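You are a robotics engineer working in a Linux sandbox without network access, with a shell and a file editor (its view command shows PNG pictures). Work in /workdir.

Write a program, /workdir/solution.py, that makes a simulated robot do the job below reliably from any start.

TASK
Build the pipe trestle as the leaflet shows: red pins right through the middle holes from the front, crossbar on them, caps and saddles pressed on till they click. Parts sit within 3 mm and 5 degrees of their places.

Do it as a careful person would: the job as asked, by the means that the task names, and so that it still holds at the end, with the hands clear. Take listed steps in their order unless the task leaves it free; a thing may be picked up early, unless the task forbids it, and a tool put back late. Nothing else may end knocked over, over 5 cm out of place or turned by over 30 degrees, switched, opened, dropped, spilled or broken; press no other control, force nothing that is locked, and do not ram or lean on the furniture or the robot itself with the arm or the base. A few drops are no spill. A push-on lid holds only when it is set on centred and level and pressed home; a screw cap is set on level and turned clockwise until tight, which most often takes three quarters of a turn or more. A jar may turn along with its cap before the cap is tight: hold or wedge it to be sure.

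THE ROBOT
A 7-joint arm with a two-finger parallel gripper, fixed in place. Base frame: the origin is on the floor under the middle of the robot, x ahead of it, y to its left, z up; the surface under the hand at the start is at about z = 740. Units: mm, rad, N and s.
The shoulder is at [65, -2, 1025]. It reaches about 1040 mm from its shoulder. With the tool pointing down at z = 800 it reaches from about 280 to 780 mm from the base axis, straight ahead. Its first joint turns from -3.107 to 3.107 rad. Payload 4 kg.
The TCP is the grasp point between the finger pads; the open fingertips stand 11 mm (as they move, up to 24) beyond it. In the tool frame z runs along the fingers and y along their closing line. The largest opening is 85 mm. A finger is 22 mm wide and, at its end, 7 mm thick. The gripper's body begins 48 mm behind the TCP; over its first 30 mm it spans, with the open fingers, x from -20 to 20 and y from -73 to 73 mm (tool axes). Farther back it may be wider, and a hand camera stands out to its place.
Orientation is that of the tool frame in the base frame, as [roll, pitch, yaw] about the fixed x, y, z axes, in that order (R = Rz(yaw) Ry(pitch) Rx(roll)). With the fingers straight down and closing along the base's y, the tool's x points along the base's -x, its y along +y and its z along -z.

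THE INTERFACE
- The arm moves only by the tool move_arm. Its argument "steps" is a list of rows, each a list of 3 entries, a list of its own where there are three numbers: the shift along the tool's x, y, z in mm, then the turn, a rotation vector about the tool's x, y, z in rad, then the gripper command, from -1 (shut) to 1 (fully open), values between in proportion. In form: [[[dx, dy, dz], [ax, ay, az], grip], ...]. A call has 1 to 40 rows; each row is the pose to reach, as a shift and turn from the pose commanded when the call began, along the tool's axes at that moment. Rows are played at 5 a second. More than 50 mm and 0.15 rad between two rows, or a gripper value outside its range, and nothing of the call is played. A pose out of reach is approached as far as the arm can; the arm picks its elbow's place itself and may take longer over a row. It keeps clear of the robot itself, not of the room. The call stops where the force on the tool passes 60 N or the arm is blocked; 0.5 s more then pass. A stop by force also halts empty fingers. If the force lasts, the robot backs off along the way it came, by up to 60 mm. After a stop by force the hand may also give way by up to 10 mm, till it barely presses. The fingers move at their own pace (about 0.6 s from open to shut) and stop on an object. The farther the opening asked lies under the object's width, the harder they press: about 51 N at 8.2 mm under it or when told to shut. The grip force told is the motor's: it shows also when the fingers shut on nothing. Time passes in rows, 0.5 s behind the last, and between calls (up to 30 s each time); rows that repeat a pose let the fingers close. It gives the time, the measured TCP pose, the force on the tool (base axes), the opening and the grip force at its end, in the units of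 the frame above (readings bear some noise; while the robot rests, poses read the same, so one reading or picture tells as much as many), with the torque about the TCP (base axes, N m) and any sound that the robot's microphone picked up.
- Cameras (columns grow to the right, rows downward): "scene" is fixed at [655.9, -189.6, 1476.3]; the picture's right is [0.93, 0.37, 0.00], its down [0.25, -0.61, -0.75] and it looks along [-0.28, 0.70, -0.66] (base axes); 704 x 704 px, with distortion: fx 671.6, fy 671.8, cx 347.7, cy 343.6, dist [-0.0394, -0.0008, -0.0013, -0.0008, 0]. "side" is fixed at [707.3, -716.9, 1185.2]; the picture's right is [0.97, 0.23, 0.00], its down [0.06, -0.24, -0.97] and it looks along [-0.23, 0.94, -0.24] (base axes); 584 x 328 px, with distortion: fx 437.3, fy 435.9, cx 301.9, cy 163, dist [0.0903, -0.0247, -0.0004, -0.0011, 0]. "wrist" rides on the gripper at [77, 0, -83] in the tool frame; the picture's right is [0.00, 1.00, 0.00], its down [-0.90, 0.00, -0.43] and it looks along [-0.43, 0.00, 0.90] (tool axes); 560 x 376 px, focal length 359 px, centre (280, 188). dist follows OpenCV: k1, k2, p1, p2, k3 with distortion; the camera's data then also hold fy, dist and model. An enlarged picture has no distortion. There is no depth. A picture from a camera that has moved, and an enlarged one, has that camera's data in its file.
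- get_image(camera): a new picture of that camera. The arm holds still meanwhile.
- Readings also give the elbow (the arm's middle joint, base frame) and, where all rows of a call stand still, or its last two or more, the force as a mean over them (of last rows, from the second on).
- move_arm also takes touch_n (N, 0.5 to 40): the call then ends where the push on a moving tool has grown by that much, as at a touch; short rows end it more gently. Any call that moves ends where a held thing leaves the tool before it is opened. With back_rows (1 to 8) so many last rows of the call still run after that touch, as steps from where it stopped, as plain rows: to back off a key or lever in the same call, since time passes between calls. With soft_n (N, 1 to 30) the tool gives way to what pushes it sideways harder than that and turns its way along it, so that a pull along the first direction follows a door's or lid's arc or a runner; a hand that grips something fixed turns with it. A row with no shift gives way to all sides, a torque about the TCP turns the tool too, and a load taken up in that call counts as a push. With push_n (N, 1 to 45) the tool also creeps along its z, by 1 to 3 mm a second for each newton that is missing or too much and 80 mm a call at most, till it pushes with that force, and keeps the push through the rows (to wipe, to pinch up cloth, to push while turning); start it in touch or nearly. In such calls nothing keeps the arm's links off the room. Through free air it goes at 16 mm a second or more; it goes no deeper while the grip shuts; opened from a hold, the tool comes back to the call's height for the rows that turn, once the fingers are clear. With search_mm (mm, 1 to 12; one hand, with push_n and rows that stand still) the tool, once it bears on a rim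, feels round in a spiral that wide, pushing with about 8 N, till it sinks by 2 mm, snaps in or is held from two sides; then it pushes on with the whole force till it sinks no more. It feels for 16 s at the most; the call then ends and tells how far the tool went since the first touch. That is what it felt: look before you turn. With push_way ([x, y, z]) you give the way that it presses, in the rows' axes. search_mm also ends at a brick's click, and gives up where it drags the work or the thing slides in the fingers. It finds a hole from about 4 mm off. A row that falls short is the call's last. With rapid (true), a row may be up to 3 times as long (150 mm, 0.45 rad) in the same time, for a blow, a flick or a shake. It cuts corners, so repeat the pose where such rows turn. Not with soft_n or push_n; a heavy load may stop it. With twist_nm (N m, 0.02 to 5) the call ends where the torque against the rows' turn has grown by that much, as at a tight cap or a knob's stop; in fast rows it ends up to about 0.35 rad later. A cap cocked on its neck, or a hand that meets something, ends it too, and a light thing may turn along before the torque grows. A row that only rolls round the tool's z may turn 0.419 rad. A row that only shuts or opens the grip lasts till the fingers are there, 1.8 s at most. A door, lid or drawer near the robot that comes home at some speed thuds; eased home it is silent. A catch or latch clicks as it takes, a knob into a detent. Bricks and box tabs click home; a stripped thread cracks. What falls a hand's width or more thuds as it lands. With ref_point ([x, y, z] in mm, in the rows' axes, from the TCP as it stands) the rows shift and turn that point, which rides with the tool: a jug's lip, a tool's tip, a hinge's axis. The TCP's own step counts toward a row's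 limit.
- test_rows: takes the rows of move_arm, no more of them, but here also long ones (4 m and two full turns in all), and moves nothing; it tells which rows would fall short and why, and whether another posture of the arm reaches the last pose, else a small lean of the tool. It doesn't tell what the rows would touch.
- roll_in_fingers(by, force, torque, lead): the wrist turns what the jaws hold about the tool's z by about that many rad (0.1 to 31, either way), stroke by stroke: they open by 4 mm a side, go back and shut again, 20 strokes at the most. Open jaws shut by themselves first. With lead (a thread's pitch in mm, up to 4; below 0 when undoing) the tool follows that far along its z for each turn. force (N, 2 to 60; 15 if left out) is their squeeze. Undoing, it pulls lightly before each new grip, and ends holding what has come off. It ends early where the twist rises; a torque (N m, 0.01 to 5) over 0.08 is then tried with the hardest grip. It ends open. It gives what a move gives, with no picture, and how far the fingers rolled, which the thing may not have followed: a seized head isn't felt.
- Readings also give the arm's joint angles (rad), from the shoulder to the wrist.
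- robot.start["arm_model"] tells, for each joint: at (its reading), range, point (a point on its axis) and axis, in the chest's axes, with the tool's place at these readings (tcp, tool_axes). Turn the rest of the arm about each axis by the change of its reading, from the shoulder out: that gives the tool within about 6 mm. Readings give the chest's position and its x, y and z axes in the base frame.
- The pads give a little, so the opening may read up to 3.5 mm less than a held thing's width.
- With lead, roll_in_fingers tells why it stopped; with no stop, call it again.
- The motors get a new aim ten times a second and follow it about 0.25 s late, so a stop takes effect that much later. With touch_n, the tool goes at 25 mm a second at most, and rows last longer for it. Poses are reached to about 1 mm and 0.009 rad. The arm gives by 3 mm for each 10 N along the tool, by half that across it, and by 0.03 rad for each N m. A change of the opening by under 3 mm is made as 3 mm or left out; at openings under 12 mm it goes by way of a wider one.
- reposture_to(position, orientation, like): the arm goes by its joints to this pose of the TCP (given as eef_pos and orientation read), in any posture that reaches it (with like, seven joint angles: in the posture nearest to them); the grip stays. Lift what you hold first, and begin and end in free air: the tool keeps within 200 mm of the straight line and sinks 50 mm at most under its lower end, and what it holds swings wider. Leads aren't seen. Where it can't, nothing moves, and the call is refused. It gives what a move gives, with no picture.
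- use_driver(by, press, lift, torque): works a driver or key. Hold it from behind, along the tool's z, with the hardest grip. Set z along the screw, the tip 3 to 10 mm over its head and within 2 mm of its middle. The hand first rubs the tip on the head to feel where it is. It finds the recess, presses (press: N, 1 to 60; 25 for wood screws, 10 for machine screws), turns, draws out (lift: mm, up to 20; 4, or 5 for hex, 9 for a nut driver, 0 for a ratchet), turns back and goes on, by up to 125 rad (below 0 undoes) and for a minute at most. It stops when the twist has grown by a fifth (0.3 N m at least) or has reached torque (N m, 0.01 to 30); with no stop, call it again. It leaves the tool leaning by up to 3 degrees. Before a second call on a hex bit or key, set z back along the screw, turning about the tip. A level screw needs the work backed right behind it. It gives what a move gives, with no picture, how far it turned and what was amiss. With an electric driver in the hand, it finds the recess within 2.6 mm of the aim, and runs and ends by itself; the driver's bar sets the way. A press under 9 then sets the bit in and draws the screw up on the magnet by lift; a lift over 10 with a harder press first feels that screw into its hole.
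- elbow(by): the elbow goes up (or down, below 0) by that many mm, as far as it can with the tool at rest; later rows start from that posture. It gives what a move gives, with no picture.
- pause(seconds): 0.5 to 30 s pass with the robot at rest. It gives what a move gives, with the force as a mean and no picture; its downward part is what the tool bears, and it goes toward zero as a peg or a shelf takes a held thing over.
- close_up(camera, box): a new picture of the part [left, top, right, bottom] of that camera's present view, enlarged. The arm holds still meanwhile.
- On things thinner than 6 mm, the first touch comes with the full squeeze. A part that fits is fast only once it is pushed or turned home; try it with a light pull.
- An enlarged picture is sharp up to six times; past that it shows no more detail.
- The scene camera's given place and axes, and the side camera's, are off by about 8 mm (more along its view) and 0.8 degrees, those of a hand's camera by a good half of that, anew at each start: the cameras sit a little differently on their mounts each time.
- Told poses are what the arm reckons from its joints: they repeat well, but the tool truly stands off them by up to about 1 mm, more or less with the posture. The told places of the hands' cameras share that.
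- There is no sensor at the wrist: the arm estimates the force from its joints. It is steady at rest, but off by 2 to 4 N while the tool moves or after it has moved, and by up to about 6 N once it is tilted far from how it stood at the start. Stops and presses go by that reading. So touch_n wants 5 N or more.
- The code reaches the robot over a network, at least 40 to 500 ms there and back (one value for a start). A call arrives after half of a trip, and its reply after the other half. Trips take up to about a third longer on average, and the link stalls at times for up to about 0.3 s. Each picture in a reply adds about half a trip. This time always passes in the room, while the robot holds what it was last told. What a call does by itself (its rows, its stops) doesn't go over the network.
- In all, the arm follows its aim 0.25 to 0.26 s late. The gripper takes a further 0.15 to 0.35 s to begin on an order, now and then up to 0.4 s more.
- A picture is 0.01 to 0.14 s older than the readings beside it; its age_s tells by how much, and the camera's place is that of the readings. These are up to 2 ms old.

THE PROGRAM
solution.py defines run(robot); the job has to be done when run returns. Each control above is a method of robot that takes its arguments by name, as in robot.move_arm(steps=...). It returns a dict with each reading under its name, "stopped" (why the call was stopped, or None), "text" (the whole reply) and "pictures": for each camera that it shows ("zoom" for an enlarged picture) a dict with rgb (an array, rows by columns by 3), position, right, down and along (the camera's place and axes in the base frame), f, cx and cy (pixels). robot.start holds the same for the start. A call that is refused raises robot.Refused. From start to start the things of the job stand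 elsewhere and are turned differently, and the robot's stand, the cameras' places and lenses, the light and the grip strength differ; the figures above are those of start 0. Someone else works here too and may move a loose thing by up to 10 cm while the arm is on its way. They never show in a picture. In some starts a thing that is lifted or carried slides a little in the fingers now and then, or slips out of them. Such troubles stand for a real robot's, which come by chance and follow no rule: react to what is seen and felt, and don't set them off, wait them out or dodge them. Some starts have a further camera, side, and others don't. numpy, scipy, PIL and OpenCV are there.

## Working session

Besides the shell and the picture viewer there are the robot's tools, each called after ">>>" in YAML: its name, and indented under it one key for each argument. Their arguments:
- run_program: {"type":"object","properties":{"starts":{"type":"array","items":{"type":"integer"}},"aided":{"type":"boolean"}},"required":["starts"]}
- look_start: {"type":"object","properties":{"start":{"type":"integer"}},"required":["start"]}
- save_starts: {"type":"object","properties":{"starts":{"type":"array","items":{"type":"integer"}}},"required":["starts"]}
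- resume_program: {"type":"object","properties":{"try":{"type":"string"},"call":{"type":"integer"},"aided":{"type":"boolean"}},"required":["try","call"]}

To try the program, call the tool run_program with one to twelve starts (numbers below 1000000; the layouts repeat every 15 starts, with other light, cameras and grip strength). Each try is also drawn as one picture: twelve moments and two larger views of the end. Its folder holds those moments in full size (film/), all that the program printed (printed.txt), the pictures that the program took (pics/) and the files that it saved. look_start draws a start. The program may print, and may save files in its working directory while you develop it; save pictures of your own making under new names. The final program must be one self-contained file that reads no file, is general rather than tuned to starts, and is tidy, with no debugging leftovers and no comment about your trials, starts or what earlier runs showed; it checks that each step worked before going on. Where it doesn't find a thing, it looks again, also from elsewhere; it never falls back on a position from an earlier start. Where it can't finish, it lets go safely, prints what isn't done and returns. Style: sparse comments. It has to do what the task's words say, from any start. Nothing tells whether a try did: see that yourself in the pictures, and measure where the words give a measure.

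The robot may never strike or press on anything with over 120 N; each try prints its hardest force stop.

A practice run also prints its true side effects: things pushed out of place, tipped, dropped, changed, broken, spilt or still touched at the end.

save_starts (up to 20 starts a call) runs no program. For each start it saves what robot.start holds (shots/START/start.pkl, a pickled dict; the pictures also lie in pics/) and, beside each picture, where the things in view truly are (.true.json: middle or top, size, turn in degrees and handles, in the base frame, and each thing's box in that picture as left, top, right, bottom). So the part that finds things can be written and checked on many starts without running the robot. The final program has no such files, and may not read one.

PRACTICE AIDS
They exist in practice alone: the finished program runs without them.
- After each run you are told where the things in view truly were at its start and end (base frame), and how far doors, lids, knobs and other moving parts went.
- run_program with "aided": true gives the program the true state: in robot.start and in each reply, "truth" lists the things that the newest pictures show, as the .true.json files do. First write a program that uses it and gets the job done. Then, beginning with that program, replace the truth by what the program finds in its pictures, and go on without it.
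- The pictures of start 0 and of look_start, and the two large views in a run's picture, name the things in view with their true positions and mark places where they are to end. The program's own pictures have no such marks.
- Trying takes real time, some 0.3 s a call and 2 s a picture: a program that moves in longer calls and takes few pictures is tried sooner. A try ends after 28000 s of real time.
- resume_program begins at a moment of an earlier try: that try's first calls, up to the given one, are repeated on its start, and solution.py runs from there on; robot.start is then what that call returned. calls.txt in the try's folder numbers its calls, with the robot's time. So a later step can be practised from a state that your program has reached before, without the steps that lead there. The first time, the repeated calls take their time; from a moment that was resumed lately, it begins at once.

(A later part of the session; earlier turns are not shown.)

>>> run_program:
  starts: [110,170,113,114,115,116,117,118,119]

```text
start 110: the program ran to its end; ended at 631 s after 294 calls; force stops 0; side effects: none; picture: runs/022_start110/film.png
truly, at the start (base frame, mm): trestle foot middle [516.0, 384.0, 767.0], turned -109.0 degrees; sleeved crossbar middle [256.0, 499.0, 758.0], turned 180.0 degrees; trestle post middle [308.0, 658.0, 825.0], turned -166.0 degrees; locking pin middle [571.0, 146.0, 755.0], turned -42.0 degrees; trestle post middle [192.0, 682.0, 825.0], turned 22.0 degrees; locking pin middle [615.0, 105.0, 755.0], turned -42.0 degrees; post cap middle [680.0, 286.0, 750.0], turned 119.0 degrees; pipe saddle middle [720.0, 345.0, 755.0], turned -37.0 degrees; post cap middle [642.0, 242.0, 750.0], turned -67.0 degrees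; pipe saddle middle [803.0, 308.0, 755.0], turned -68.0 degrees
truly, at the end (base frame, mm): trestle foot middle [516.0, 384.0, 767.0], turned -109.0 degrees; sleeved crossbar middle [517.0, 385.0, 869.0], turned -109.0 degrees; trestle post middle [548.0, 479.0, 837.0], turned 161.0 degrees; locking pin middle [538.0, 484.0, 846.0], turned -109.0 degrees; trestle post middle [485.0, 290.0, 837.0], turned -19.0 degrees; locking pin middle [474.0, 294.0, 846.0], turned -109.0 degrees; post cap middle [548.0, 479.0, 921.0], turned 161.0 degrees; pipe saddle middle [529.0, 419.0, 883.0], turned 71.0 degrees; post cap middle [485.0, 290.0, 921.0], turned -19.0 degrees; pipe saddle middle [506.0, 351.0, 883.0], turned -109.0 degrees; pin rest middle [590.0, 124.0, 748.0], turned -42.0 degrees
truly, parts that move: brown sample box lid flap turns from 90 (shut) to 0 (open) degrees: 0 at the start, 0 to 0 on the way, 0 at the end; brown sample box lid turns from 90 (shut) to 0 (open) degrees: 0 at the start, 0 to 0 on the way, 0 at the end
The trestle is built.

start 170: the program ran to its end; ended at 570 s after 302 calls; force stops 0; side effects: none; picture: runs/022_start170/film.png
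truly, at the start (base frame, mm): trestle foot middle [516.0, 384.0, 767.0], turned -109.0 degrees; sleeved crossbar middle [256.0, 499.0, 758.0], turned 180.0 degrees; trestle post middle [308.0, 658.0, 825.0], turned -166.0 degrees; locking pin middle [571.0, 146.0, 755.0], turned -42.0 degrees; trestle post middle [192.0, 682.0, 825.0], turned 22.0 degrees; locking pin middle [615.0, 105.0, 755.0], turned -42.0 degrees; post cap middle [680.0, 286.0, 750.0], turned 119.0 degrees; pipe saddle middle [720.0, 345.0, 755.0], turned -37.0 degrees; post cap middle [642.0, 242.0, 750.0], turned -67.0 degrees; pipe saddle middle [803.0, 308.0, 755.0], turned -68.0 degrees
truly, at the end (base frame, mm): trestle foot middle [516.0, 384.0, 767.0], turned -109.0 degrees; sleeved crossbar middle [517.0, 385.0, 869.0], turned -109.0 degrees; trestle post middle [548.0, 479.0, 837.0], turned 161.0 degrees; locking pin middle [537.0, 484.0, 846.0], turned -109.0 degrees; trestle post middle [484.0, 290.0, 837.0], turned -19.0 degrees; locking pin middle [474.0, 294.0, 846.0], turned -109.0 degrees; post cap middle [548.0, 479.0, 921.0], turned 161.0 degrees; pipe saddle middle [529.0, 419.0, 883.0], turned 71.0 degrees; post cap middle [484.0, 290.0, 921.0], turned -19.0 degrees; pipe saddle middle [506.0, 351.0, 883.0], turned -109.0 degrees; pin rest middle [591.0, 123.0, 748.0], turned -42.0 degrees
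truly, parts that move: brown sample box lid flap turns from 90 (shut) to 0 (open) degrees: 0 at the start, 0 to 0 on the way, 0 at the end; brown sample box left lid wing turns from 90 (shut) to 0 (open) degrees: 0 at the start, 0 to 0 on the way, 0 at the end; brown sample box lid turns from 90 (shut) to 0 (open) degrees: 0 at the start, 0 to 0 on the way, 0 at the end; brown sample box right lid wing turns from 90 (shut) to 0 (open) degrees: 0 at the start, 0 to 0 on the way, 0 at the end
The trestle is built.

start 113: the program ran to its end; ended at 1586 s after 534 calls; force stops 0; side effects: none; picture: runs/022_start113/film.png
truly, at the start (base frame, mm): trestle foot middle [443.0, 298.0, 767.0], turned 6.0 degrees; sleeved crossbar middle [228.0, 413.0, 758.0], turned -150.0 degrees; trestle post middle [357.0, 552.0, 825.0], turned 101.0 degrees; locking pin middle [474.0, 68.0, 755.0], turned -48.0 degrees; trestle post middle [186.0, 507.0, 825.0], turned -174.0 degrees; locking pin middle [515.0, 23.0, 755.0], turned -48.0 degrees; post cap middle [583.0, 152.0, 750.0], turned 86.0 degrees; pipe saddle middle [688.0, 267.0, 755.0], turned -46.0 degrees; post cap middle [639.0, 236.0, 750.0], turned -19.0 degrees; pipe saddle middle [746.0, 238.0, 755.0], turned -30.0 degrees; pin rest middle [492.0, 43.0, 748.0], turned -48.0 degrees; leaflet middle [649.0, 559.0, 873.0], turned -59.0 degrees
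truly, at the end (base frame, mm): 
truly, parts that move: brown sample box lid flap turns from 90 (shut) to 0 (open) degrees: 0 at the start, 0 to 0 on the way, 0 at the end; brown sample box left lid wing turns from 90 (shut) to 0 (open) degrees: 0 at the start, 0 to 0 on the way, 0 at the end
crossbar: the crossbar slipped out of the fingers
crossbar: the crossbar could not be gripped
crossbar: the crossbar slipped out of the fingers
crossbar: the crossbar slipped out of the fingers
crossbar: the crossbar slipped out of the fingers
crossbar: there is no free way for the hand
crossbar: there is no free way for the hand
Stopped: the crossbar could not be fitted. Not done: crossbar, left cap, right cap, left saddle, right saddle

start 114: the program ran to its end; ended at 551 s after 277 calls; force stops 0; side effects: none; picture: runs/022_start114/film.png
truly, at the start (base frame, mm): trestle foot middle [393.0, 294.0, 767.0], turned 14.0 degrees; sleeved crossbar middle [175.0, 486.0, 758.0], turned 10.0 degrees; trestle post middle [67.0, 594.0, 825.0], turned 74.0 degrees; locking pin middle [509.0, 115.0, 755.0], turned -54.0 degrees; trestle post middle [568.0, 408.0, 825.0], turned 155.0 degrees; locking pin middle [545.0, 67.0, 755.0], turned -54.0 degrees; post cap middle [592.0, 257.0, 750.0], turned -46.0 degrees; pipe saddle middle [687.0, 323.0, 755.0], turned -56.0 degrees; post cap middle [671.0, 227.0, 750.0], turned -10.0 degrees; pipe saddle middle [764.0, 271.0, 755.0], turned -32.0 degrees; pin rest middle [524.0, 89.0, 748.0], turned -54.0 degrees; nut carton middle [746.0, -25.0, 749.0], turned 42.0 degrees
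truly, at the end (base frame, mm): trestle foot middle [393.0, 294.0, 767.0], turned 14.0 degrees; sleeved crossbar middle [393.0, 294.0, 869.0], turned 14.0 degrees; trestle post middle [490.0, 318.0, 837.0], turned 14.0 degrees; locking pin middle [299.0, 259.0, 846.0], turned 13.0 degrees; trestle post middle [296.0, 271.0, 837.0], turned 104.0 degrees; locking pin middle [493.0, 307.0, 846.0], turned 13.0 degrees; post cap middle [296.0, 271.0, 921.0], turned -76.0 degrees; pipe saddle middle [358.0, 286.0, 883.0], turned 14.0 degrees; post cap middle [490.0, 318.0, 921.0], turned -76.0 degrees; pipe saddle middle [428.0, 303.0, 883.0], turned 13.0 degrees; pin rest middle [524.0, 89.0, 748.0], turned -54.0 degrees
truly, parts that move: brown sample box lid flap turns from 90 (shut) to 0 (open) degrees: 0 at the start, 0 to 0 on the way, 0 at the end; brown sample box left lid wing turns from 90 (shut) to 0 (open) degrees: 0 at the start, 0 to 0 on the way, 0 at the end; brown sample box lid turns from 90 (shut) to 0 (open) degrees: 0 at the start, 0 to 0 on the way, 0 at the end; brown sample box right lid wing turns from 90 (shut) to 0 (open) degrees: 0 at the start, 0 to 0 on the way, 0 at the end
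left cap: the cap could not be gripped
The trestle is built.

start 115: the program ran to its end; ended at 487 s after 264 calls; force stops 0; side effects: none; picture: runs/022_start115/film.png
truly, at the start (base frame, mm): trestle foot middle [512.0, -19.0, 767.0], turned -90.0 degrees; sleeved crossbar middle [359.0, -70.0, 758.0], turned 118.0 degrees; trestle post middle [568.0, 202.0, 825.0], turned -13.0 degrees; locking pin middle [415.0, -251.0, 755.0], turned -102.0 degrees; trestle post middle [612.0, 270.0, 825.0], turned 151.0 degrees; locking pin middle [403.0, -309.0, 755.0], turned -102.0 degrees; post cap middle [513.0, -293.0, 750.0], turned 118.0 degrees; pipe saddle middle [543.0, -217.0, 755.0], turned -66.0 degrees; post cap middle [459.0, -387.0, 750.0], turned -104.0 degrees; pipe saddle middle [700.0, -355.0, 755.0], turned 34.0 degrees; pin rest middle [406.0, -279.0, 748.0], turned -102.0 degrees; leaflet middle [751.0, -63.0, 873.0], turned -97.0 degrees
truly, at the end (base frame, mm): trestle foot middle [513.0, -19.0, 767.0], turned -90.0 degrees; sleeved crossbar middle [513.0, -20.0, 869.0], turned 90.0 degrees; trestle post middle [513.0, 81.0, 837.0], turned -90.0 degrees; locking pin middle [502.0, 81.0, 846.0], turned -92.0 degrees; trestle post middle [512.0, -119.0, 837.0], turned 90.0 degrees; locking pin middle [500.0, -119.0, 846.0], turned -91.0 degrees; post cap middle [513.0, 81.0, 921.0], turned 180.0 degrees; pipe saddle middle [513.0, 16.0, 883.0], turned 90.0 degrees; post cap middle [512.0, -119.0, 921.0], turned 0.0 degrees; pipe saddle middle [513.0, -56.0, 883.0], turned 90.0 degrees; leaflet middle [751.0, -63.0, 873.0], turned -97.0 degrees; pin rest middle [406.0, -279.0, 748.0], turned -102.0 degrees
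truly, parts that move: brown sample box lid flap turns from 90 (shut) to 0 (open) degrees: 0 at the start, 0 to 0 on the way, 0 at the end
The trestle is built.

start 116: the program ran to its end; ended at 682 s after 330 calls; force stops 0; side effects: none; picture: runs/022_start116/film.png
truly, at the start (base frame, mm): trestle foot middle [487.0, 280.0, 767.0], turned 49.0 degrees; sleeved crossbar middle [298.0, 337.0, 758.0], turned -114.0 degrees; trestle post middle [326.0, 583.0, 825.0], turned -135.0 degrees; locking pin middle [501.0, 81.0, 755.0], turned -22.0 degrees; trestle post middle [213.0, 646.0, 825.0], turned -114.0 degrees; locking pin middle [557.0, 58.0, 755.0], turned -22.0 degrees; post cap middle [579.0, 230.0, 750.0], turned 26.0 degrees; pipe saddle middle [685.0, 230.0, 755.0], turned 36.0 degrees; post cap middle [630.0, 10.0, 750.0], turned -71.0 degrees; pipe saddle middle [764.0, 164.0, 755.0], turned -33.0 degrees
truly, at the end (base frame, mm): trestle foot middle [487.0, 280.0, 767.0], turned 49.0 degrees; sleeved crossbar middle [487.0, 281.0, 869.0], turned -131.0 degrees; trestle post middle [421.0, 205.0, 837.0], turned -131.0 degrees; locking pin middle [430.0, 197.0, 846.0], turned 49.0 degrees; trestle post middle [552.0, 356.0, 837.0], turned -131.0 degrees; locking pin middle [562.0, 349.0, 846.0], turned 50.0 degrees; post cap middle [421.0, 205.0, 921.0], turned 49.0 degrees; pipe saddle middle [463.0, 254.0, 883.0], turned 49.0 degrees; post cap middle [552.0, 356.0, 921.0], turned -41.0 degrees; pipe saddle middle [510.0, 308.0, 883.0], turned 49.0 degrees; pin rest middle [528.0, 66.0, 748.0], turned -22.0 degrees
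truly, parts that move: brown sample box lid flap turns from 90 (shut) to 0 (open) degrees: 0 at the start, 0 to 0 on the way, 0 at the end; brown sample box left lid wing turns from 90 (shut) to 0 (open) degrees: 0 at the start, 0 to 0 on the way, 0 at the end
right saddle: the saddle could not be gripped
The trestle is built.

start 117: the program ran to its end; ended at 597 s after 309 calls; force stops 0; side effects: none; picture: runs/022_start117/film.png
truly, at the start (base frame, mm): trestle foot middle [471.0, 344.0, 767.0], turned 46.0 degrees; sleeved crossbar middle [241.0, 511.0, 758.0], turned -149.0 degrees; trestle post middle [167.0, 743.0, 825.0], turned 169.0 degrees; locking pin middle [496.0, 189.0, 755.0], turned -52.0 degrees; trestle post middle [381.0, 611.0, 825.0], turned -133.0 degrees; locking pin middle [533.0, 142.0, 755.0], turned -52.0 degrees; post cap middle [586.0, 256.0, 750.0], turned -167.0 degrees; pipe saddle middle [667.0, 352.0, 755.0], turned -78.0 degrees; post cap middle [607.0, 120.0, 750.0], turned -50.0 degrees; pipe saddle middle [719.0, 293.0, 755.0], turned -30.0 degrees; pin rest middle [512.0, 163.0, 748.0], turned -52.0 degrees
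truly, at the end (base frame, mm): trestle foot middle [471.0, 345.0, 767.0], turned 46.0 degrees; sleeved crossbar middle [472.0, 345.0, 869.0], turned -134.0 degrees; trestle post middle [541.0, 416.0, 837.0], turned 136.0 degrees; locking pin middle [410.0, 265.0, 846.0], turned 45.0 degrees; trestle post middle [401.0, 273.0, 837.0], turned -134.0 degrees; locking pin middle [549.0, 408.0, 846.0], turned 45.0 degrees; post cap middle [401.0, 273.0, 921.0], turned -135.0 degrees; pipe saddle middle [446.0, 320.0, 883.0], turned -134.0 degrees; post cap middle [541.0, 416.0, 921.0], turned -44.0 degrees; pipe saddle middle [496.0, 371.0, 883.0], turned 46.0 degrees; pin rest middle [511.0, 164.0, 748.0], turned -51.0 degrees
truly, parts that move: brown sample box lid flap turns from 90 (shut) to 0 (open) degrees: 0 at the start, 0 to 0 on the way, 0 at the end; brown sample box left lid wing turns from 90 (shut) to 0 (open) degrees: 0 at the start, 0 to 0 on the way, 0 at the end; brown sample box lid turns from 90 (shut) to 0 (open) degrees: 0 at the start, 0 to 0 on the way, 0 at the end
right pin: the pin does not sit right
The trestle is built.

start 118: the program ran to its end; ended at 478 s after 269 calls; force stops 0; side effects: none; picture: runs/022_start118/film.png
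truly, at the start (base frame, mm): trestle foot middle [364.0, 304.0, 767.0], turned 131.0 degrees; sleeved crossbar middle [140.0, 507.0, 758.0], turned -52.0 degrees; trestle post middle [303.0, 495.0, 825.0], turned -112.0 degrees; locking pin middle [532.0, 128.0, 755.0], turned -46.0 degrees; trestle post middle [314.0, 639.0, 825.0], turned 123.0 degrees; locking pin middle [573.0, 84.0, 755.0], turned -46.0 degrees; post cap middle [488.0, 314.0, 750.0], turned -68.0 degrees; pipe saddle middle [574.0, 304.0, 755.0], turned -44.0 degrees; post cap middle [597.0, 215.0, 750.0], turned -66.0 degrees; pipe saddle middle [684.0, 211.0, 755.0], turned -9.0 degrees; pin rest middle [550.0, 104.0, 748.0], turned -46.0 degrees; nut carton middle [711.0, 11.0, 749.0], turned 42.0 degrees; washer carton middle [788.0, 88.0, 749.0], turned 42.0 degrees
truly, at the end (base frame, mm): trestle foot middle [364.0, 304.0, 767.0], turned 131.0 degrees; sleeved crossbar middle [363.0, 305.0, 869.0], turned -49.0 degrees; trestle post middle [429.0, 229.0, 837.0], turned -139.0 degrees; locking pin middle [438.0, 237.0, 846.0], turned 132.0 degrees; trestle post middle [298.0, 379.0, 837.0], turned 131.0 degrees; locking pin middle [306.0, 387.0, 846.0], turned 131.0 degrees; post cap middle [429.0, 229.0, 921.0], turned -49.0 degrees; pipe saddle middle [387.0, 277.0, 883.0], turned -49.0 degrees; post cap middle [298.0, 379.0, 921.0], turned -49.0 degrees; pipe saddle middle [339.0, 331.0, 883.0], turned 131.0 degrees; leaflet middle [615.0, 530.0, 873.0], turned -41.0 degrees
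truly, parts that move: brown sample box lid flap turns from 90 (shut) to 0 (open) degrees: 0 at the start, 0 to 0 on the way, 0 at the end; brown sample box left lid wing turns from 90 (shut) to 0 (open) degrees: 0 at the start, 0 to 0 on the way, 0 at the end; brown sample box lid turns from 90 (shut) to 0 (open) degrees: 0 at the start, 0 to 0 on the way, 0 at the end; brown sample box right lid wing turns from 90 (shut) to 0 (open) degrees: 0 at the start, 0 to 0 on the way, 0 at the end
The trestle is built.

start 119: the program ran to its end; ended at 677 s after 345 calls; force stops 0; side effects: none; picture: runs/022_start119/film.png
truly, at the start (base frame, mm): trestle foot middle [482.0, -4.0, 767.0], turned 84.0 degrees; sleeved crossbar middle [352.0, 208.0, 758.0], turned -104.0 degrees; trestle post middle [584.0, -154.0, 825.0], turned 88.0 degrees; locking pin middle [363.0, -282.0, 755.0], turned -84.0 degrees; trestle post middle [602.0, -40.0, 825.0], turned -133.0 degrees; locking pin middle [369.0, -342.0, 755.0], turned -84.0 degrees; post cap middle [518.0, -252.0, 750.0], turned -102.0 degrees; pipe saddle middle [589.0, -264.0, 755.0], turned -116.0 degrees; post cap middle [500.0, -368.0, 750.0], turned -92.0 degrees; pipe saddle middle [676.0, -367.0, 755.0], turned -157.0 degrees
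truly, at the end (base frame, mm): trestle foot middle [482.0, -4.0, 767.0], turned 84.0 degrees; sleeved crossbar middle [482.0, -4.0, 869.0], turned -96.0 degrees; trestle post middle [471.0, -103.0, 837.0], turned 84.0 degrees; locking pin middle [483.0, -105.0, 846.0], turned 84.0 degrees; trestle post middle [492.0, 95.0, 837.0], turned -96.0 degrees; locking pin middle [504.0, 93.0, 846.0], turned 83.0 degrees; post cap middle [471.0, -103.0, 921.0], turned -96.0 degrees; pipe saddle middle [478.0, -40.0, 883.0], turned 84.0 degrees; post cap middle [492.0, 95.0, 921.0], turned -6.0 degrees; pipe saddle middle [485.0, 32.0, 883.0], turned -96.0 degrees; leaflet middle [793.0, -28.0, 873.0], turned -107.0 degrees
truly, parts that move: brown sample box lid flap turns from 90 (shut) to 0 (open) degrees: 0 at the start, 0 to 0 on the way, 0 at the end; brown sample box right lid wing turns from 90 (shut) to 0 (open) degrees: 0 at the start, 0 to 0 on the way, 0 at the end; brown sample box left lid wing turns from 90 (shut) to 0 (open) degrees: 0 at the start, 0 to 0 on the way, 0 at the end; brown sample box lid turns from 90 (shut) to 0 (open) degrees: 0 at the start, 0 to 0 on the way, 0 at the end
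right cap: the cap slipped out of the fingers
The trestle is built.
```

```bash
cd /workdir && tools/drops.sh 022 | grep -A1 -E "113|117"; grep -E "plan |awkward|trouble|study#|hold chosen|thud" runs/022_start113/log.txt | cut -c1-210 | sed -n '9,80p'
```

```text
== 022_start113 [534] cpu 516.25 Stopped: the crossbar could not be fitted. Not done: crossbar, left cap, right cap, left saddle, right saddle
  pos pos pin pin [142]SLIP st1:268,348,758/t90/0.81 R228 st2:374,502,758/t180/0.73 R440 st3:373,500,758/t90/0.82 R228 st4:137,507,758/t180/0.71 R441 [250]<could not be gripped> st5:194,432,758/t180/0.67 R440 [280]SLIP st6:280,485,758/t180/0.73 R440 st7:374,501,758/t90/0.81 R228 st8:136,508,758/t180/0.79 R482 st9:166,535,758/t90/0.85 R228 st10:167,537,758/t180/0.71 R441 st11:286,504,758/t90/0.82 R228 [452]SLIP st12:273,513,758/t90/0.77 R228 st13:136,508,758/t180/0.78 R482 [512]SLIP [522]<there is no free way for the hand> [533]<there is no free way for the hand>
--
== 022_start117 [309] cpu 32.48 The trestle is built.
  pos pos pin pin(3 0 0.20) [143]<does not sit right> st1:622,337,749/t0/0.90 pin cro cap cap sad sad sad
[129] plan crossbar cost 6.75 rests 0 direct True w 30 [ 0.  0. 18.] lean 0.00 side 0.00
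[140]   mv t=265 15 [278.6 389.8 978. ] err [-58.3  36.9   1. ] [ -2.   1. 229.] F [-1. -0.  1.] w 0.00 j3,7 0.22 -0.64  stopped in row 9: the held thing left the tool; the commanded pose is now the measured on
[142] !! trouble crossbar the crossbar slipped out of the fingers
[160] study#1 crossbar [268. 348. 759.] -> crossbar (268.4 348.0 758.5) yaw 19.2 tilt 90.0 sc 0.81 ev 264 
[160] plan crossbar cost 228.01 rests 216 direct False w 30 [ 0.  0. 18.] lean 0.00 side 0.00
[171] hold chosen crossbar shift [ 0.02 -0.23  0.45] turn [0. 0. 0.] sc 0.60 ev 12
[183] study#2 crossbar [360. 510. 758.] -> crossbar (374.1 501.5 758.0) yaw 59.6 tilt 180.0 sc 0.73 ev 264 
[183] plan crossbar cost 440.44 rests 216 direct False w 30 [ 0.  0. 18.] lean 0.00 side -0.00
[197] hold chosen crossbar shift [-0.   -0.23  0.86] turn [0. 0. 0.] sc 0.56 ev 4
[209] study#3 crossbar [360. 510. 758.] -> crossbar (373.3 500.5 758.5) yaw 59.4 tilt 90.0 sc 0.82 ev 271 
[209] plan crossbar cost 227.57 rests 216 direct False w 30 [ 0.  0. 18.] lean 0.00 side 0.00
[222] hold chosen crossbar shift [ 0.01 -0.11  0.24] turn [0. 0. 0.] sc 0.55 ev 8
[237] study#4 crossbar [120. 510. 758.] -> crossbar (136.7 506.7 758.0) yaw 83.1 tilt 180.0 sc 0.71 ev 224 
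[237] plan crossbar cost 440.74 rests 216 direct False w 30 [ 0.  0. 18.] lean 0.00 side -0.00
[250] !! trouble crossbar the crossbar could not be gripped
[266] study#5 crossbar [195. 433. 758.] -> crossbar (194.4 432.1 758.0) yaw 85.7 tilt 180.0 sc 0.67 ev 204 
[266] plan crossbar cost 440.49 rests 216 direct False w 30 [ 0.  0. 18.] lean 0.00 side -0.00
[280] !! trouble crossbar the crossbar slipped out of the fingers
[298] study#6 crossbar [279. 484. 758.] -> crossbar (279.5 485.4 758.0) yaw -105.6 tilt 180.0 sc 0.73 ev 259 
[298] plan crossbar cost 440.47 rests 216 direct False w 30 [ 0.  0. 18.] lean 0.00 side -0.00
[310] hold chosen crossbar shift [-0.   -0.12  0.24] turn [0. 0. 0.] sc 0.77 ev 12
[322] study#7 crossbar [360. 510. 758.] -> crossbar (374.3 500.9 758.5) yaw -120.5 tilt 90.0 sc 0.81 ev 263 
[322] plan crossbar cost 227.57 rests 216 direct False w 30 [ 0.  0. 18.] lean 0.00 side 0.00
[337] hold chosen crossbar shift [-0.01 -0.05  0.43] turn [0. 0. 0.] sc 0.50 ev 5
[350] study#8 crossbar [120. 510. 758.] -> crossbar (136.1 507.6 758.0) yaw -97.0 tilt 180.0 sc 0.79 ev 296 
[350] plan crossbar cost 482.33 rests 216 direct False w 30 [ 0.  0. 18.] lean 22.50 side 0.00
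[367] hold chosen crossbar shift [ 0.04 -0.1   0.23] turn [0. 0. 0.] sc 0.61 ev 11
[383] study#9 crossbar [150. 540. 758.] -> crossbar (166.1 534.8 758.5) yaw -99.7 tilt 90.0 sc 0.85 ev 287 
[383] plan crossbar cost 227.95 rests 216 direct False w 30 [ 0.  0. 18.] lean 0.00 side 0.00
[398] hold chosen crossbar shift [-0.02 -0.    0.25] turn [0. 0. 0.] sc 0.66 ev 17
[412] study#10 crossbar [150. 540. 758.] -> crossbar (167.2 536.9 758.0) yaw -99.7 tilt 180.0 sc 0.71 ev 243 
[412] plan crossbar cost 440.74 rests 216 direct False w 30 [ 0.  0. 18.] lean 0.00 side -0.00
[424] hold chosen crossbar shift [ 0.   -0.01  0.79] turn [0. 0. 0.] sc 0.60 ev 6
[438] study#11 crossbar [270. 510. 758.] -> crossbar (285.7 503.5 758.5) yaw 67.6 tilt 90.0 sc 0.82 ev 271 
[438] plan crossbar cost 227.57 rests 216 direct False w 30 [ 0.  0. 18.] lean 0.00 side 0.00
[452] !! trouble crossbar the crossbar slipped out of the fingers
[468] study#12 crossbar [273. 514. 758.] -> crossbar (273.1 513.2 758.5) yaw 67.5 tilt 90.0 sc 0.77 ev 271 
[468] plan crossbar cost 227.57 rests 216 direct False w 30 [ 0.  0. 18.] lean 0.00 side 0.00
[483] hold chosen crossbar shift [-0.02  0.    0.03] turn [0. 0. 0.] sc 0.68 ev 19
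[496] study#13 crossbar [120. 510. 758.] -> crossbar (136.2 508.3 758.0) yaw -96.5 tilt 180.0 sc 0.78 ev 283 
[496] plan crossbar cost 482.35 rests 216 direct False w 30 [ 0.  0. 18.] lean 22.50 side 0.00
[512] !! trouble crossbar the crossbar slipped out of the fingers
[522] !! trouble crossbar there is no free way for the hand
[533] !! trouble crossbar there is no free way for the hand
```

View /workdir/runs/022_start113/film.png

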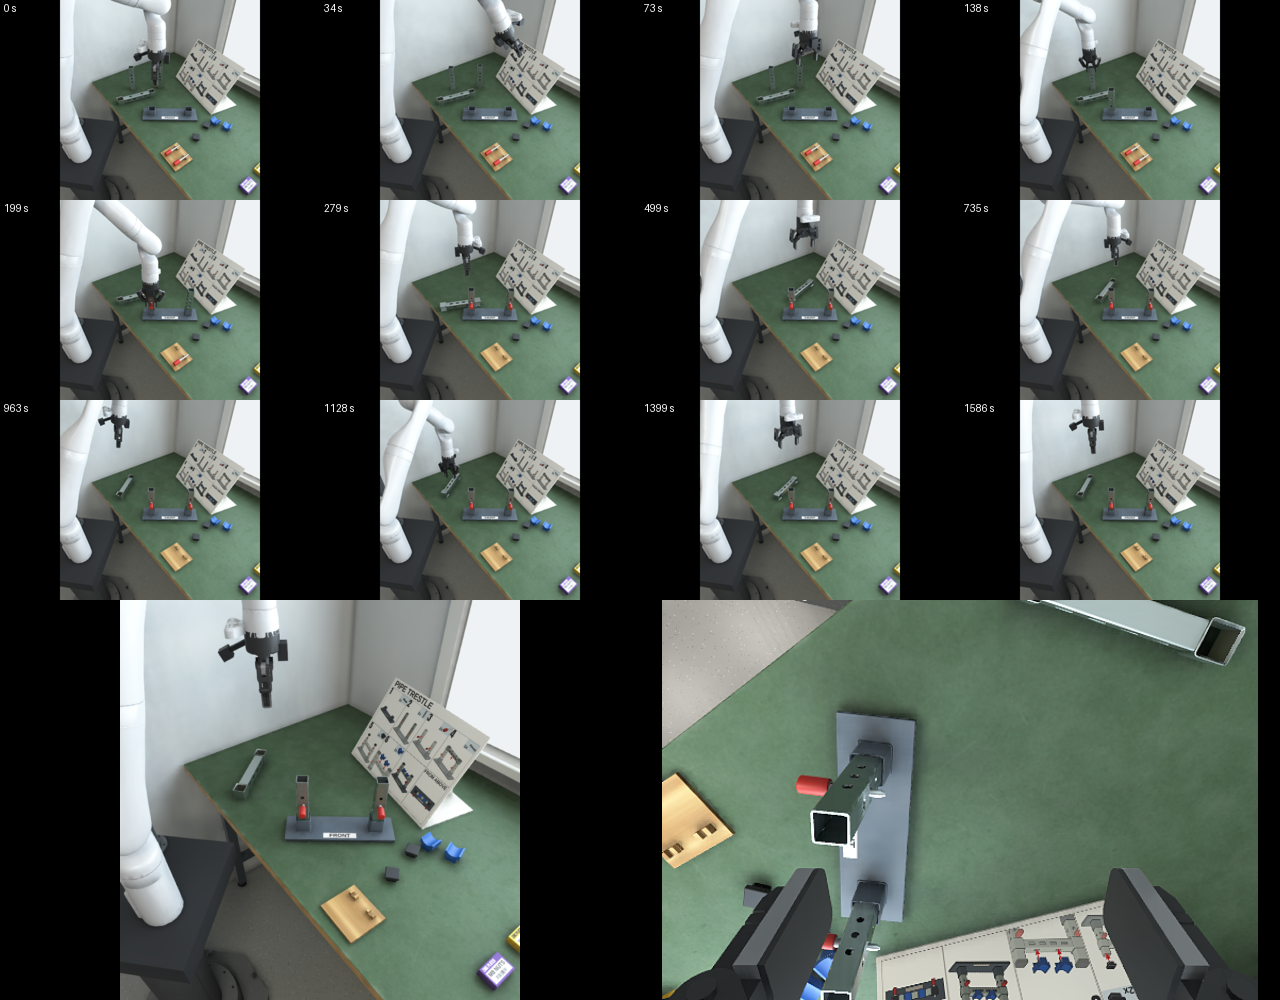

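```bash
cd /workdir && cat dev/dbg.py; cat tools/layouts.py | head -60; cat /tmp/t10.py; python3 -c "
import cv2,numpy as np
ims=[cv2.imread('runs/022_start113/study%d.jpg'%k) for k in (1,3,9)]
w=max(i.shape[1] for i in ims)
cv2.imwrite('/tmp/a.png',np.vstack([np.pad(i,((0,0),(0,w-i.shape[1]),(0,0))) for i in ims]))"
```

```text
import sys,pickle,glob,time,os
sys.path.insert(0,'/workdir/tools'); from mont import mont
for f in sorted(glob.glob('/workdir/dev/p[0-9]_*.py')): exec(compile(''.join(l if '#dbg' not in l else '\n' for l in open(f)),f,'exec'))
np.set_printoptions(precision=2,suppress=True,linewidth=170)
_s=open('/workdir/dev/log.py').read()
exec(_s[_s.index('KIND ='):_s.index('def log(')]); exec(_s[_s.index('def overlay'):_s.index('def log_fit')])
_s=open('/workdir/dev/aided.py').read(); exec(_s[:_s.index('def _survey')])
def scene_view(pic,cam=None):
    return View(pic,frame(pic['position'],np.c_[pic['right'],pic['down'],pic['along']]),cam or Camera(),[])
def unpack(d,cam=None):
    if cam is None: cam=Camera(); cam.fix=d['fix']
    return View(dict(rgb=cv2.imdecode(d['jpg'],1),f=d['f'],cx=d['centre'][0]+.5,cy=d['centre'][1]+.5),d['told'],cam,d['hand'])
def mk(rows):
    out=[]
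    for r in rows:
        t=Thing(r[0],r[1]); t.placed=r[2]; out.append(t)
    return out
# exec after dbg.py: builder_for(n) gives an offline Builder with the true layout
import json,types
def layout(n):
    seen=[]
    for f in glob.glob('/workdir/shots/%d/pics/*.true.json'%n): seen+=json.load(open(f))['things']
    things=[]
    for t in seen:
        if t['name'] in KIND:
            th=true_thing(t)
            if not any(o.kind==th.kind and np.linalg.norm(o.middle-th.middle)<15 for o in things): things.append(th)
    return things
def builder_for(n):
    start=pickle.load(open('/workdir/shots/%d/start.pkl'%n,'rb'))
    b=Builder(types.SimpleNamespace(start=start,Refused=KeyError))
    b.things=layout(n); b.foot=[t for t in b.things if t.kind=='foot'][0]
    sv=scene_view(start['pictures']['scene'])
    sv.camera.table=table_colour([sv],b.foot); b.bare=bare_table([sv]); b.walls=walls(b.bare)
    b.things+=search('leaflet',[sv],[b.foot],TABLE_AREA,as_laid_out('leaflet'),ON_TABLE,5.0,1)
    for part in b.loose('pin'): b.floor.append((flat(*part.middle[:2], TABLE_Z, yaw_of(part.T)), span(90, 120, (0, PIN_REST))))
    return b
def builder_from(f):
    import re
    n=int(re.search(r'start(\d+)',f)[1])%15
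    start=pickle.load(open('/workdir/shots/%d/start.pkl'%n,'rb'))
    b=Builder(types.SimpleNamespace(start=start,Refused=KeyError)); d=pickle.load(open(f,'rb'))
    b.things=mk(d['things']); b.foot=b.things[0]; b.walls,b.floor,b.bare=d['walls'],d['floor'],d['bare']; b.camera.fix=d['fix']; b.camera.table=d.get('table',np.full(3,100.))
    P=places_on(b.foot)
    for pl in P:
        for t in b.things:
            if t.placed and t.kind==pl.kind and all(x.part for x in pl.bases) and np.linalg.norm(t.T[:3,3]-pl.goal[:3,3])<15: pl.part=t
    return b,P,[unpack(v,b.camera) for v in d['views']]
exec(open('/workdir/dev/dbg.py').read()); exec(open('/workdir/tools/layouts.py').read())
ims=[]
for f in sys.argv[1:]:
    d=pickle.load(open('/workdir/runs/'+f,'rb')); cam=Camera(); cam.fix=d['fix']; cam.table=d['table']; views=[unpack(v,cam) for v in d['views']]; th=mk(d['things'])
    p=[t for t in th if t.kind=='crossbar']
    p=p[0] if p else Thing('crossbar',d['found'][0])
    near=views_of(p.middle,views); out=[]
    for T in [p.T]+reversed_poses(p):
        t=Thing('crossbar',T); fit([t],near,[o for o in th if o is not p],ON_TABLE,(4,2.5,1.5,1,.7,.5)); out.append('t%.0f %.2f/%.0f'%(np.degrees(np.arccos(np.clip(t.T[2,2],-1,1))),t.score,t.evidence))
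    print(f,out)
    v=near[0]; c=v.pixels(p.middle).astype(int); im=np.uint8(v.rgb[:,:,::-1]); 
    ims+= [cv2.resize(im,(560,376)),cv2.resize(overlay(v,[p],th),(560,376))]
ims+=[ims[0]*0]*(-len(ims)%4)
cv2.imwrite('/tmp/m.jpg',np.vstack([np.hstack(ims[k:k+4]) for k in range(0,len(ims),4)]))
```

View /tmp/a.png

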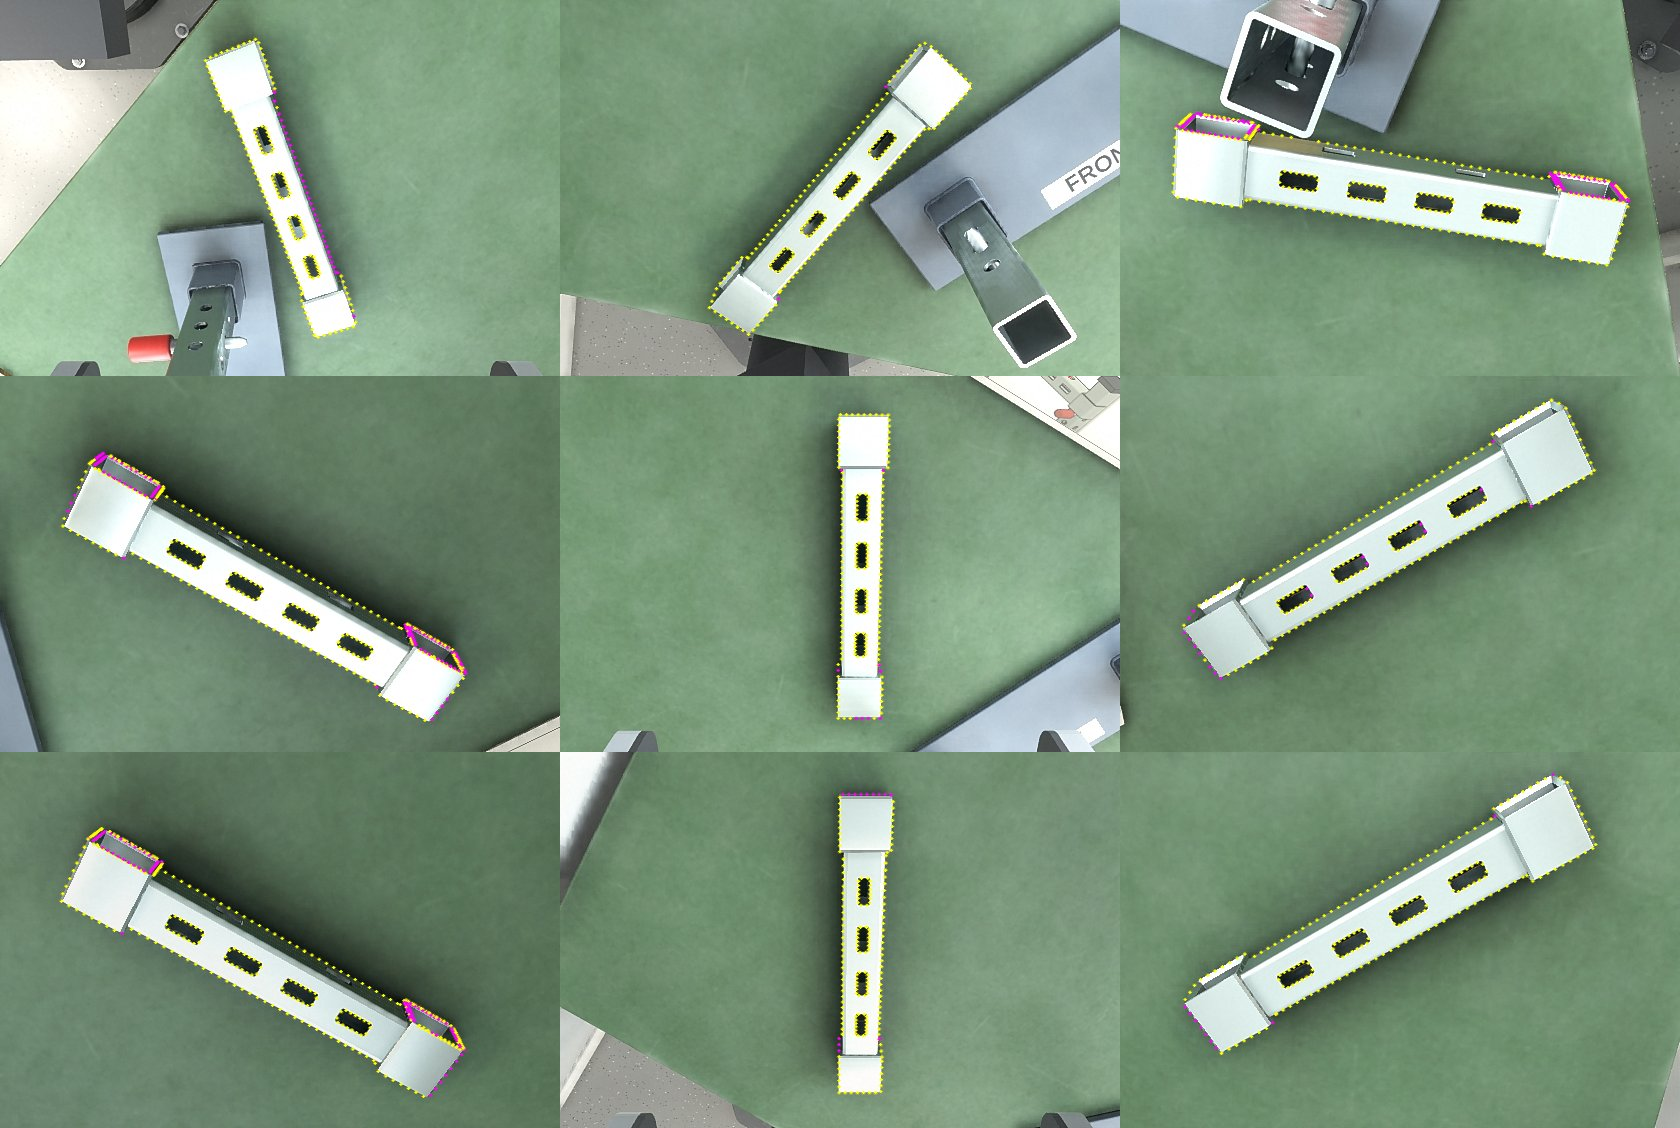

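```bash
cd /workdir && sed -n '/^\[506\]/,$p' runs/022_start113/log.txt | grep -v "fit#" | cut -c1-200 | head -50; n=$(grep -n "does not sit right" runs/022_start117/log.txt | head -1 | cut -d: -f1); sed -n "$((n-24)),$((n))p" runs/022_start117/log.txt | cut -c1-200
```

```text
[506]   mv t=1518 4 [136.9 519.6 783.7] err [0.1 0.3 0.1] [ 2. -2. -4.] F [-1.  0.  0.] w 46.40 j3,7 -0.19 -0.07   
[508]   mv t=1520 3 [136.9 519.6 783.7] err [-0.7  0.6  0.1] [ 2. -2. -4.] F [-1.  0.  1.] w 29.90 j3,7 -0.19 -0.07   
[509]   mv t=1521 4 [136.8 519.5 814.1] err [-0.8  0.5  0.5] [-3. -3. -4.] F [-1. -1. -5.] w 29.90 j3,7 -0.19 -0.07   
[510]   mv t=1523 22 [137.4 520.  852.3] err [-14.7  -2.4   1.1] [  15.  -54. 1512.] F [-1.  1.  0.] w 0.00 j3,7 -0.18 -0.15  stopped in row 4: the held thing left the tool; the commanded pose is now 
[511]   mv t=1524 3 [137.5 520.2 852.4] err [0.1 0.2 0.1] [-2.  0. -0.] F [-0.  0.  1.] w 36.70 j3,7 -0.18 -0.15   
[512]   mv t=1526 6 [140.3 536.1 894.8] err [ 0.  -0.1  0.4] [0. 0. 0.] F [-0. -0. -0.] w 36.70 j3,7 -0.18 -0.14   
[512] !! trouble crossbar the crossbar slipped out of the fingers
[513]   mv t=1532 22 [151.5 493.4 964.4] err [-0.1  0.2  0.4] [-0.  3. -3.] F [-1. -0.  0.] w 85.10 j3,7 0.29 -1.95   
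[514]   mv t=1533 5 [152.6 489.4 970.2] err [ 0.1  0.1 -0.2] [-3.  2.  1.] F [ 0. -1. -0.] w 85.10 j3,7 0.33 -2.11   
[516]   mv t=1538 17 [156.9 524.9 970.5] err [-0.1 -0.2  0.1] [-5. -2. -1.] F [-1. -1.  1.] w 85.10 j3,7 -0.01 -0.77   
[518]   mv t=1542 18 [119.  530.7 970.7] err [-0.5  0.1  0.3] [ 1. -1.  0.] F [1. 0. 1.] w 85.10 j3,7 -0.41 0.58   
[520]   mv t=1547 17 [113.9 494.9 970.9] err [ 0.4 -0.2  0.5] [-2.  1. -1.] F [1. 0. 1.] w 85.10 j3,7 -0.78 1.90   
[521] views 4
[521] search crossbar 0.66/0.72/315 0.32/0.45/1 0.31/0.31/-217 0.30/0.40/-35 0.30/0.33/-202 0.25/0.27/-263 best crossbar (135.1 508.9 758.0) yaw 86.1 tilt 180.0 sc 0.72 ev 315
[522] !! trouble crossbar there is no free way for the hand
[523]   mv t=1557 22 [134.4 492.6 970.4] err [0.4 0.1 0. ] [-0. -1. -0.] F [-1. -0. -1.] w 85.10 j3,7 0.50 0.12   
[524]   mv t=1562 23 [152.7 489.6 970.8] err [0.2 0.3 0.4] [-0.  0.  0.] F [-1.  0. -0.] w 85.10 j3,7 0.57 -2.00   
[527]   mv t=1568 17 [157.7 525.2 970.4] err [0.7 0.1 0. ] [ 0.  0. -3.] F [-1. -1.  0.] w 85.10 j3,7 0.02 -0.76   
[529]   mv t=1573 18 [119.5 530.7 970.5] err [-0.   0.1  0.1] [ 0.  1. -2.] F [ 0. -1.  0.] w 85.10 j3,7 -0.38 0.59   
[531]   mv t=1577 17 [113.6 495.5 970.2] err [ 0.1  0.4 -0.2] [-2.  2.  1.] F [-1.  0.  1.] w 85.10 j3,7 -0.78 1.90   
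[532] views 4
[532] search crossbar 0.64/0.73/324 0.31/0.35/-71 0.31/0.44/-12 0.30/0.43/-20 0.30/0.35/-75 0.25/0.29/-247 best crossbar (134.8 509.0 758.0) yaw 86.2 tilt 180.0 sc 0.73 ev 324
[533] !! trouble crossbar there is no free way for the hand
[534]   mv t=1586 16 [ 250.7  374.4 1100.2] err [0.2 0.1 0.2] [-1.  2. -0.] F [-1.  0.  0.] w 85.10 j3,7 -0.35 2.17   
[534] cpu 516.25
[130] hold swung pin shift [-1.46  0.11  4.91] turn [ 0.   -5.03  0.  ] sc 0.53 ev 4
[130] hold swung pin shift [-1.98  0.12  7.17] turn [-0.   -8.72 -0.  ] sc 0.53 ev 3
[130] hold swung pin shift [-3.    0.16 11.2 ] turn [ -0.   -17.09  -0.  ] sc 0.68 ev 7
[130] hold swung pin shift [-4.51  0.37 15.6 ] turn [ -0.   -30.29  -0.  ] sc 0.49 ev 1
[130] hold chosen pin shift [-3.    0.16 11.2 ] turn [ -0.   -17.09  -0.  ] sc 0.49 ev 1
[131]   mv t=258 6 [610.  349.1 867.4] err [0.  0.4 0.6] [-4.  1. -1.] F [ 0. -0. -1.] w 17.50 j3,7 -0.42 1.82   
[132] stage -5 0.00
[132] stage picture 33
[133]   mv t=261 7 [599.4 360.  867.1] err [0.2 0.8 0.3] [-4.  1. -1.] F [ 1. -0. -1.] w 17.50 j3,7 -0.42 1.80 {'touch_n': 9}  
[134] stage 10 0.00
[134] stage picture 34
[135]   mv t=263 6 [588.9 369.6 866.6] err [-0.3  0.6 -0.2] [-4.  1. -1.] F [ 1. -0. -1.] w 17.50 j3,7 -0.42 1.78 {'touch_n': 9}  
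[136] stage 24 0.00
[136] stage picture 35
[137]   mv t=265 6 [578.7 379.5 867.2] err [-0.5  0.8  0.4] [-4.  1. -1.] F [ 1. -0. -1.] w 17.50 j3,7 -0.43 1.76 {'touch_n': 9}  
[138] stage 38 0.00
[138] stage picture 36
[139]   mv t=267 5 [570.7 387.1 866.4] err [-0.6  0.7 -0.4] [-4.  1. -1.] F [ 1. -0.  0.] w 17.50 j3,7 -0.43 1.75 {'touch_n': 8}  
[139] left right pin -4.89 [ 3.52 -3.39  0.43] F [ 0.7 -0.1  0.2]
[140]   mv t=269 3 [570.8 387.1 866.3] err [-0.5  0.7 -0.5] [-4.  1. -1.] F [ 1. -0.  1.] w 29.30 j3,7 -0.43 1.75   
[141]   mv t=270 5 [579.7 378.8 909. ] err [-0.5  0.7 -0.4] [-0. -0.  0.] F [-1.  0. -2.] w 29.30 j3,7 -0.43 1.75   
[142]   mv t=272 4 [596.3 362.3 892.2] err [-0.3  0.2 -0.2] [ 0.  0. -0.] F [ 0. -0. -1.] w 29.30 j3,7 -0.43 1.79   
[143] fit#37 pin (550.9 406.5 846.9) yaw 45.6 tilt 0.0 sc 0.20 ev -15 
[143] !! misfit right pin short 2.58 aside 0.17 askew 0.02 score 0.20 clicked False
[143] !! trouble right pin the pin does not sit right
```

```bash
cd /workdir && n=$(grep -n "does not sit right" runs/022_start117/log.txt | head -1 | cut -d: -f1); sed -n "$((n-42)),$((n-24))p" runs/022_start117/log.txt | cut -c1-200; python3 -c "
import cv2,numpy as np
ims=[cv2.resize(cv2.imread('runs/022_start117/fit%03d.jpg'%k),(560,376)) for k in (31,32,33,34,36,37)]
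cv2.imwrite('/tmp/a.png',np.vstack([np.hstack(ims[:3]),np.hstack(ims[3:])]))"; grep -c thud runs/022_start117/log.txt
```

```text
[116] fit#28 pin (492.0 108.5 755.0) yaw 129.4 tilt 0.0 sc 0.64 ev 18 
[117]   mv t=228 2 [515.2 128.1 822.4] err [-0.7 -0.1 -0.4] [ 1. -2.  2.] F [0. 0. 0.] w 34.10 j3,7 0.99 -2.01   
[118]   mv t=230 4 [515.6 128.3 773. ] err [-0.3  0.1  0.2] [ 1. -2.  2.] F [-1.  0.  2.] w 34.10 j3,7 0.92 -1.95 {'touch_n': 10}  
[119]   mv t=232 4 [515.7 128.3 773.1] err [-0.2  0.1  0.3] [ 1. -2.  2.] F [-1.  0.  2.] w 34.10 j3,7 0.92 -1.95   
[120] fit#29 pin (492.0 108.4 755.0) yaw 129.3 tilt 0.0 sc 0.55 ev 10 
[120] fit#30 pin (491.4 108.2 755.0) yaw 128.9 tilt 0.0 sc 0.55 ev 10 
[121]   mv t=234 3 [515.6 128.4 773.1] err [-0.3  0.2  0.3] [ 1. -3.  2.] F [-1.  0.  2.] w 17.50 j3,7 0.92 -1.95   
[122]   mv t=235 4 [515.6 129.2 803. ] err [-0.3  1.   0.2] [ 1. -2.  2.] F [-1. -2. -2.] w 17.50 j3,7 0.96 -1.99   
[124]   mv t=243 22 [553.8 248.1 821.2] err [-0.1  0.5 -0.7] [-0.  1. -2.] F [ 0. -2.  0.] w 17.50 j3,7 -0.25 -0.78   
[125]   mv t=245 9 [560.2 305.5 821.7] err [-0.7  0.8 -0.2] [-1. -2.  4.] F [-0. -2.  0.] w 17.50 j3,7 -0.49 -0.01   
[126]   mv t=251 24 [558.6 398.7 977. ] err [-0.7  0.1 -0.1] [ 2. -0. -3.] F [ 0. -2. -1.] w 17.50 j3,7 -0.77 1.44   
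[127] fit#31 post (541.3 416.1 837.0) yaw 45.6 tilt 0.0 sc 0.99 ev 69 
[129]   mv t=256 11 [613.  346.3 864.8] err [-0.4  0.8 -0.3] [ 1. -1. -3.] F [ 1. -1. -0.] w 17.50 j3,7 -0.29 1.68   
[130] fit#32 pin (591.0 368.0 846.2) yaw 45.5 tilt 0.1 sc 0.56 ev 6 
[130] hold sunk pin shift [-0.01  0.07  0.5 ] turn [0. 0. 0.] sc 0.56 ev 5
[130] hold swung pin shift [-0.49  0.08  1.03] turn [0. 0. 0.] sc 0.54 ev 4
[130] hold swung pin shift [-0.45  0.1   0.79] turn [-0.    0.35 -0.  ] sc 0.54 ev 4
[130] hold swung pin shift [-0.72  0.08  2.03] turn [ 0.   -1.27  0.  ] sc 0.55 ev 4
[130] hold swung pin shift [-1.46  0.11  4.91] turn [ 0.   -5.03  0.  ] sc 0.53 ev 4
0
```

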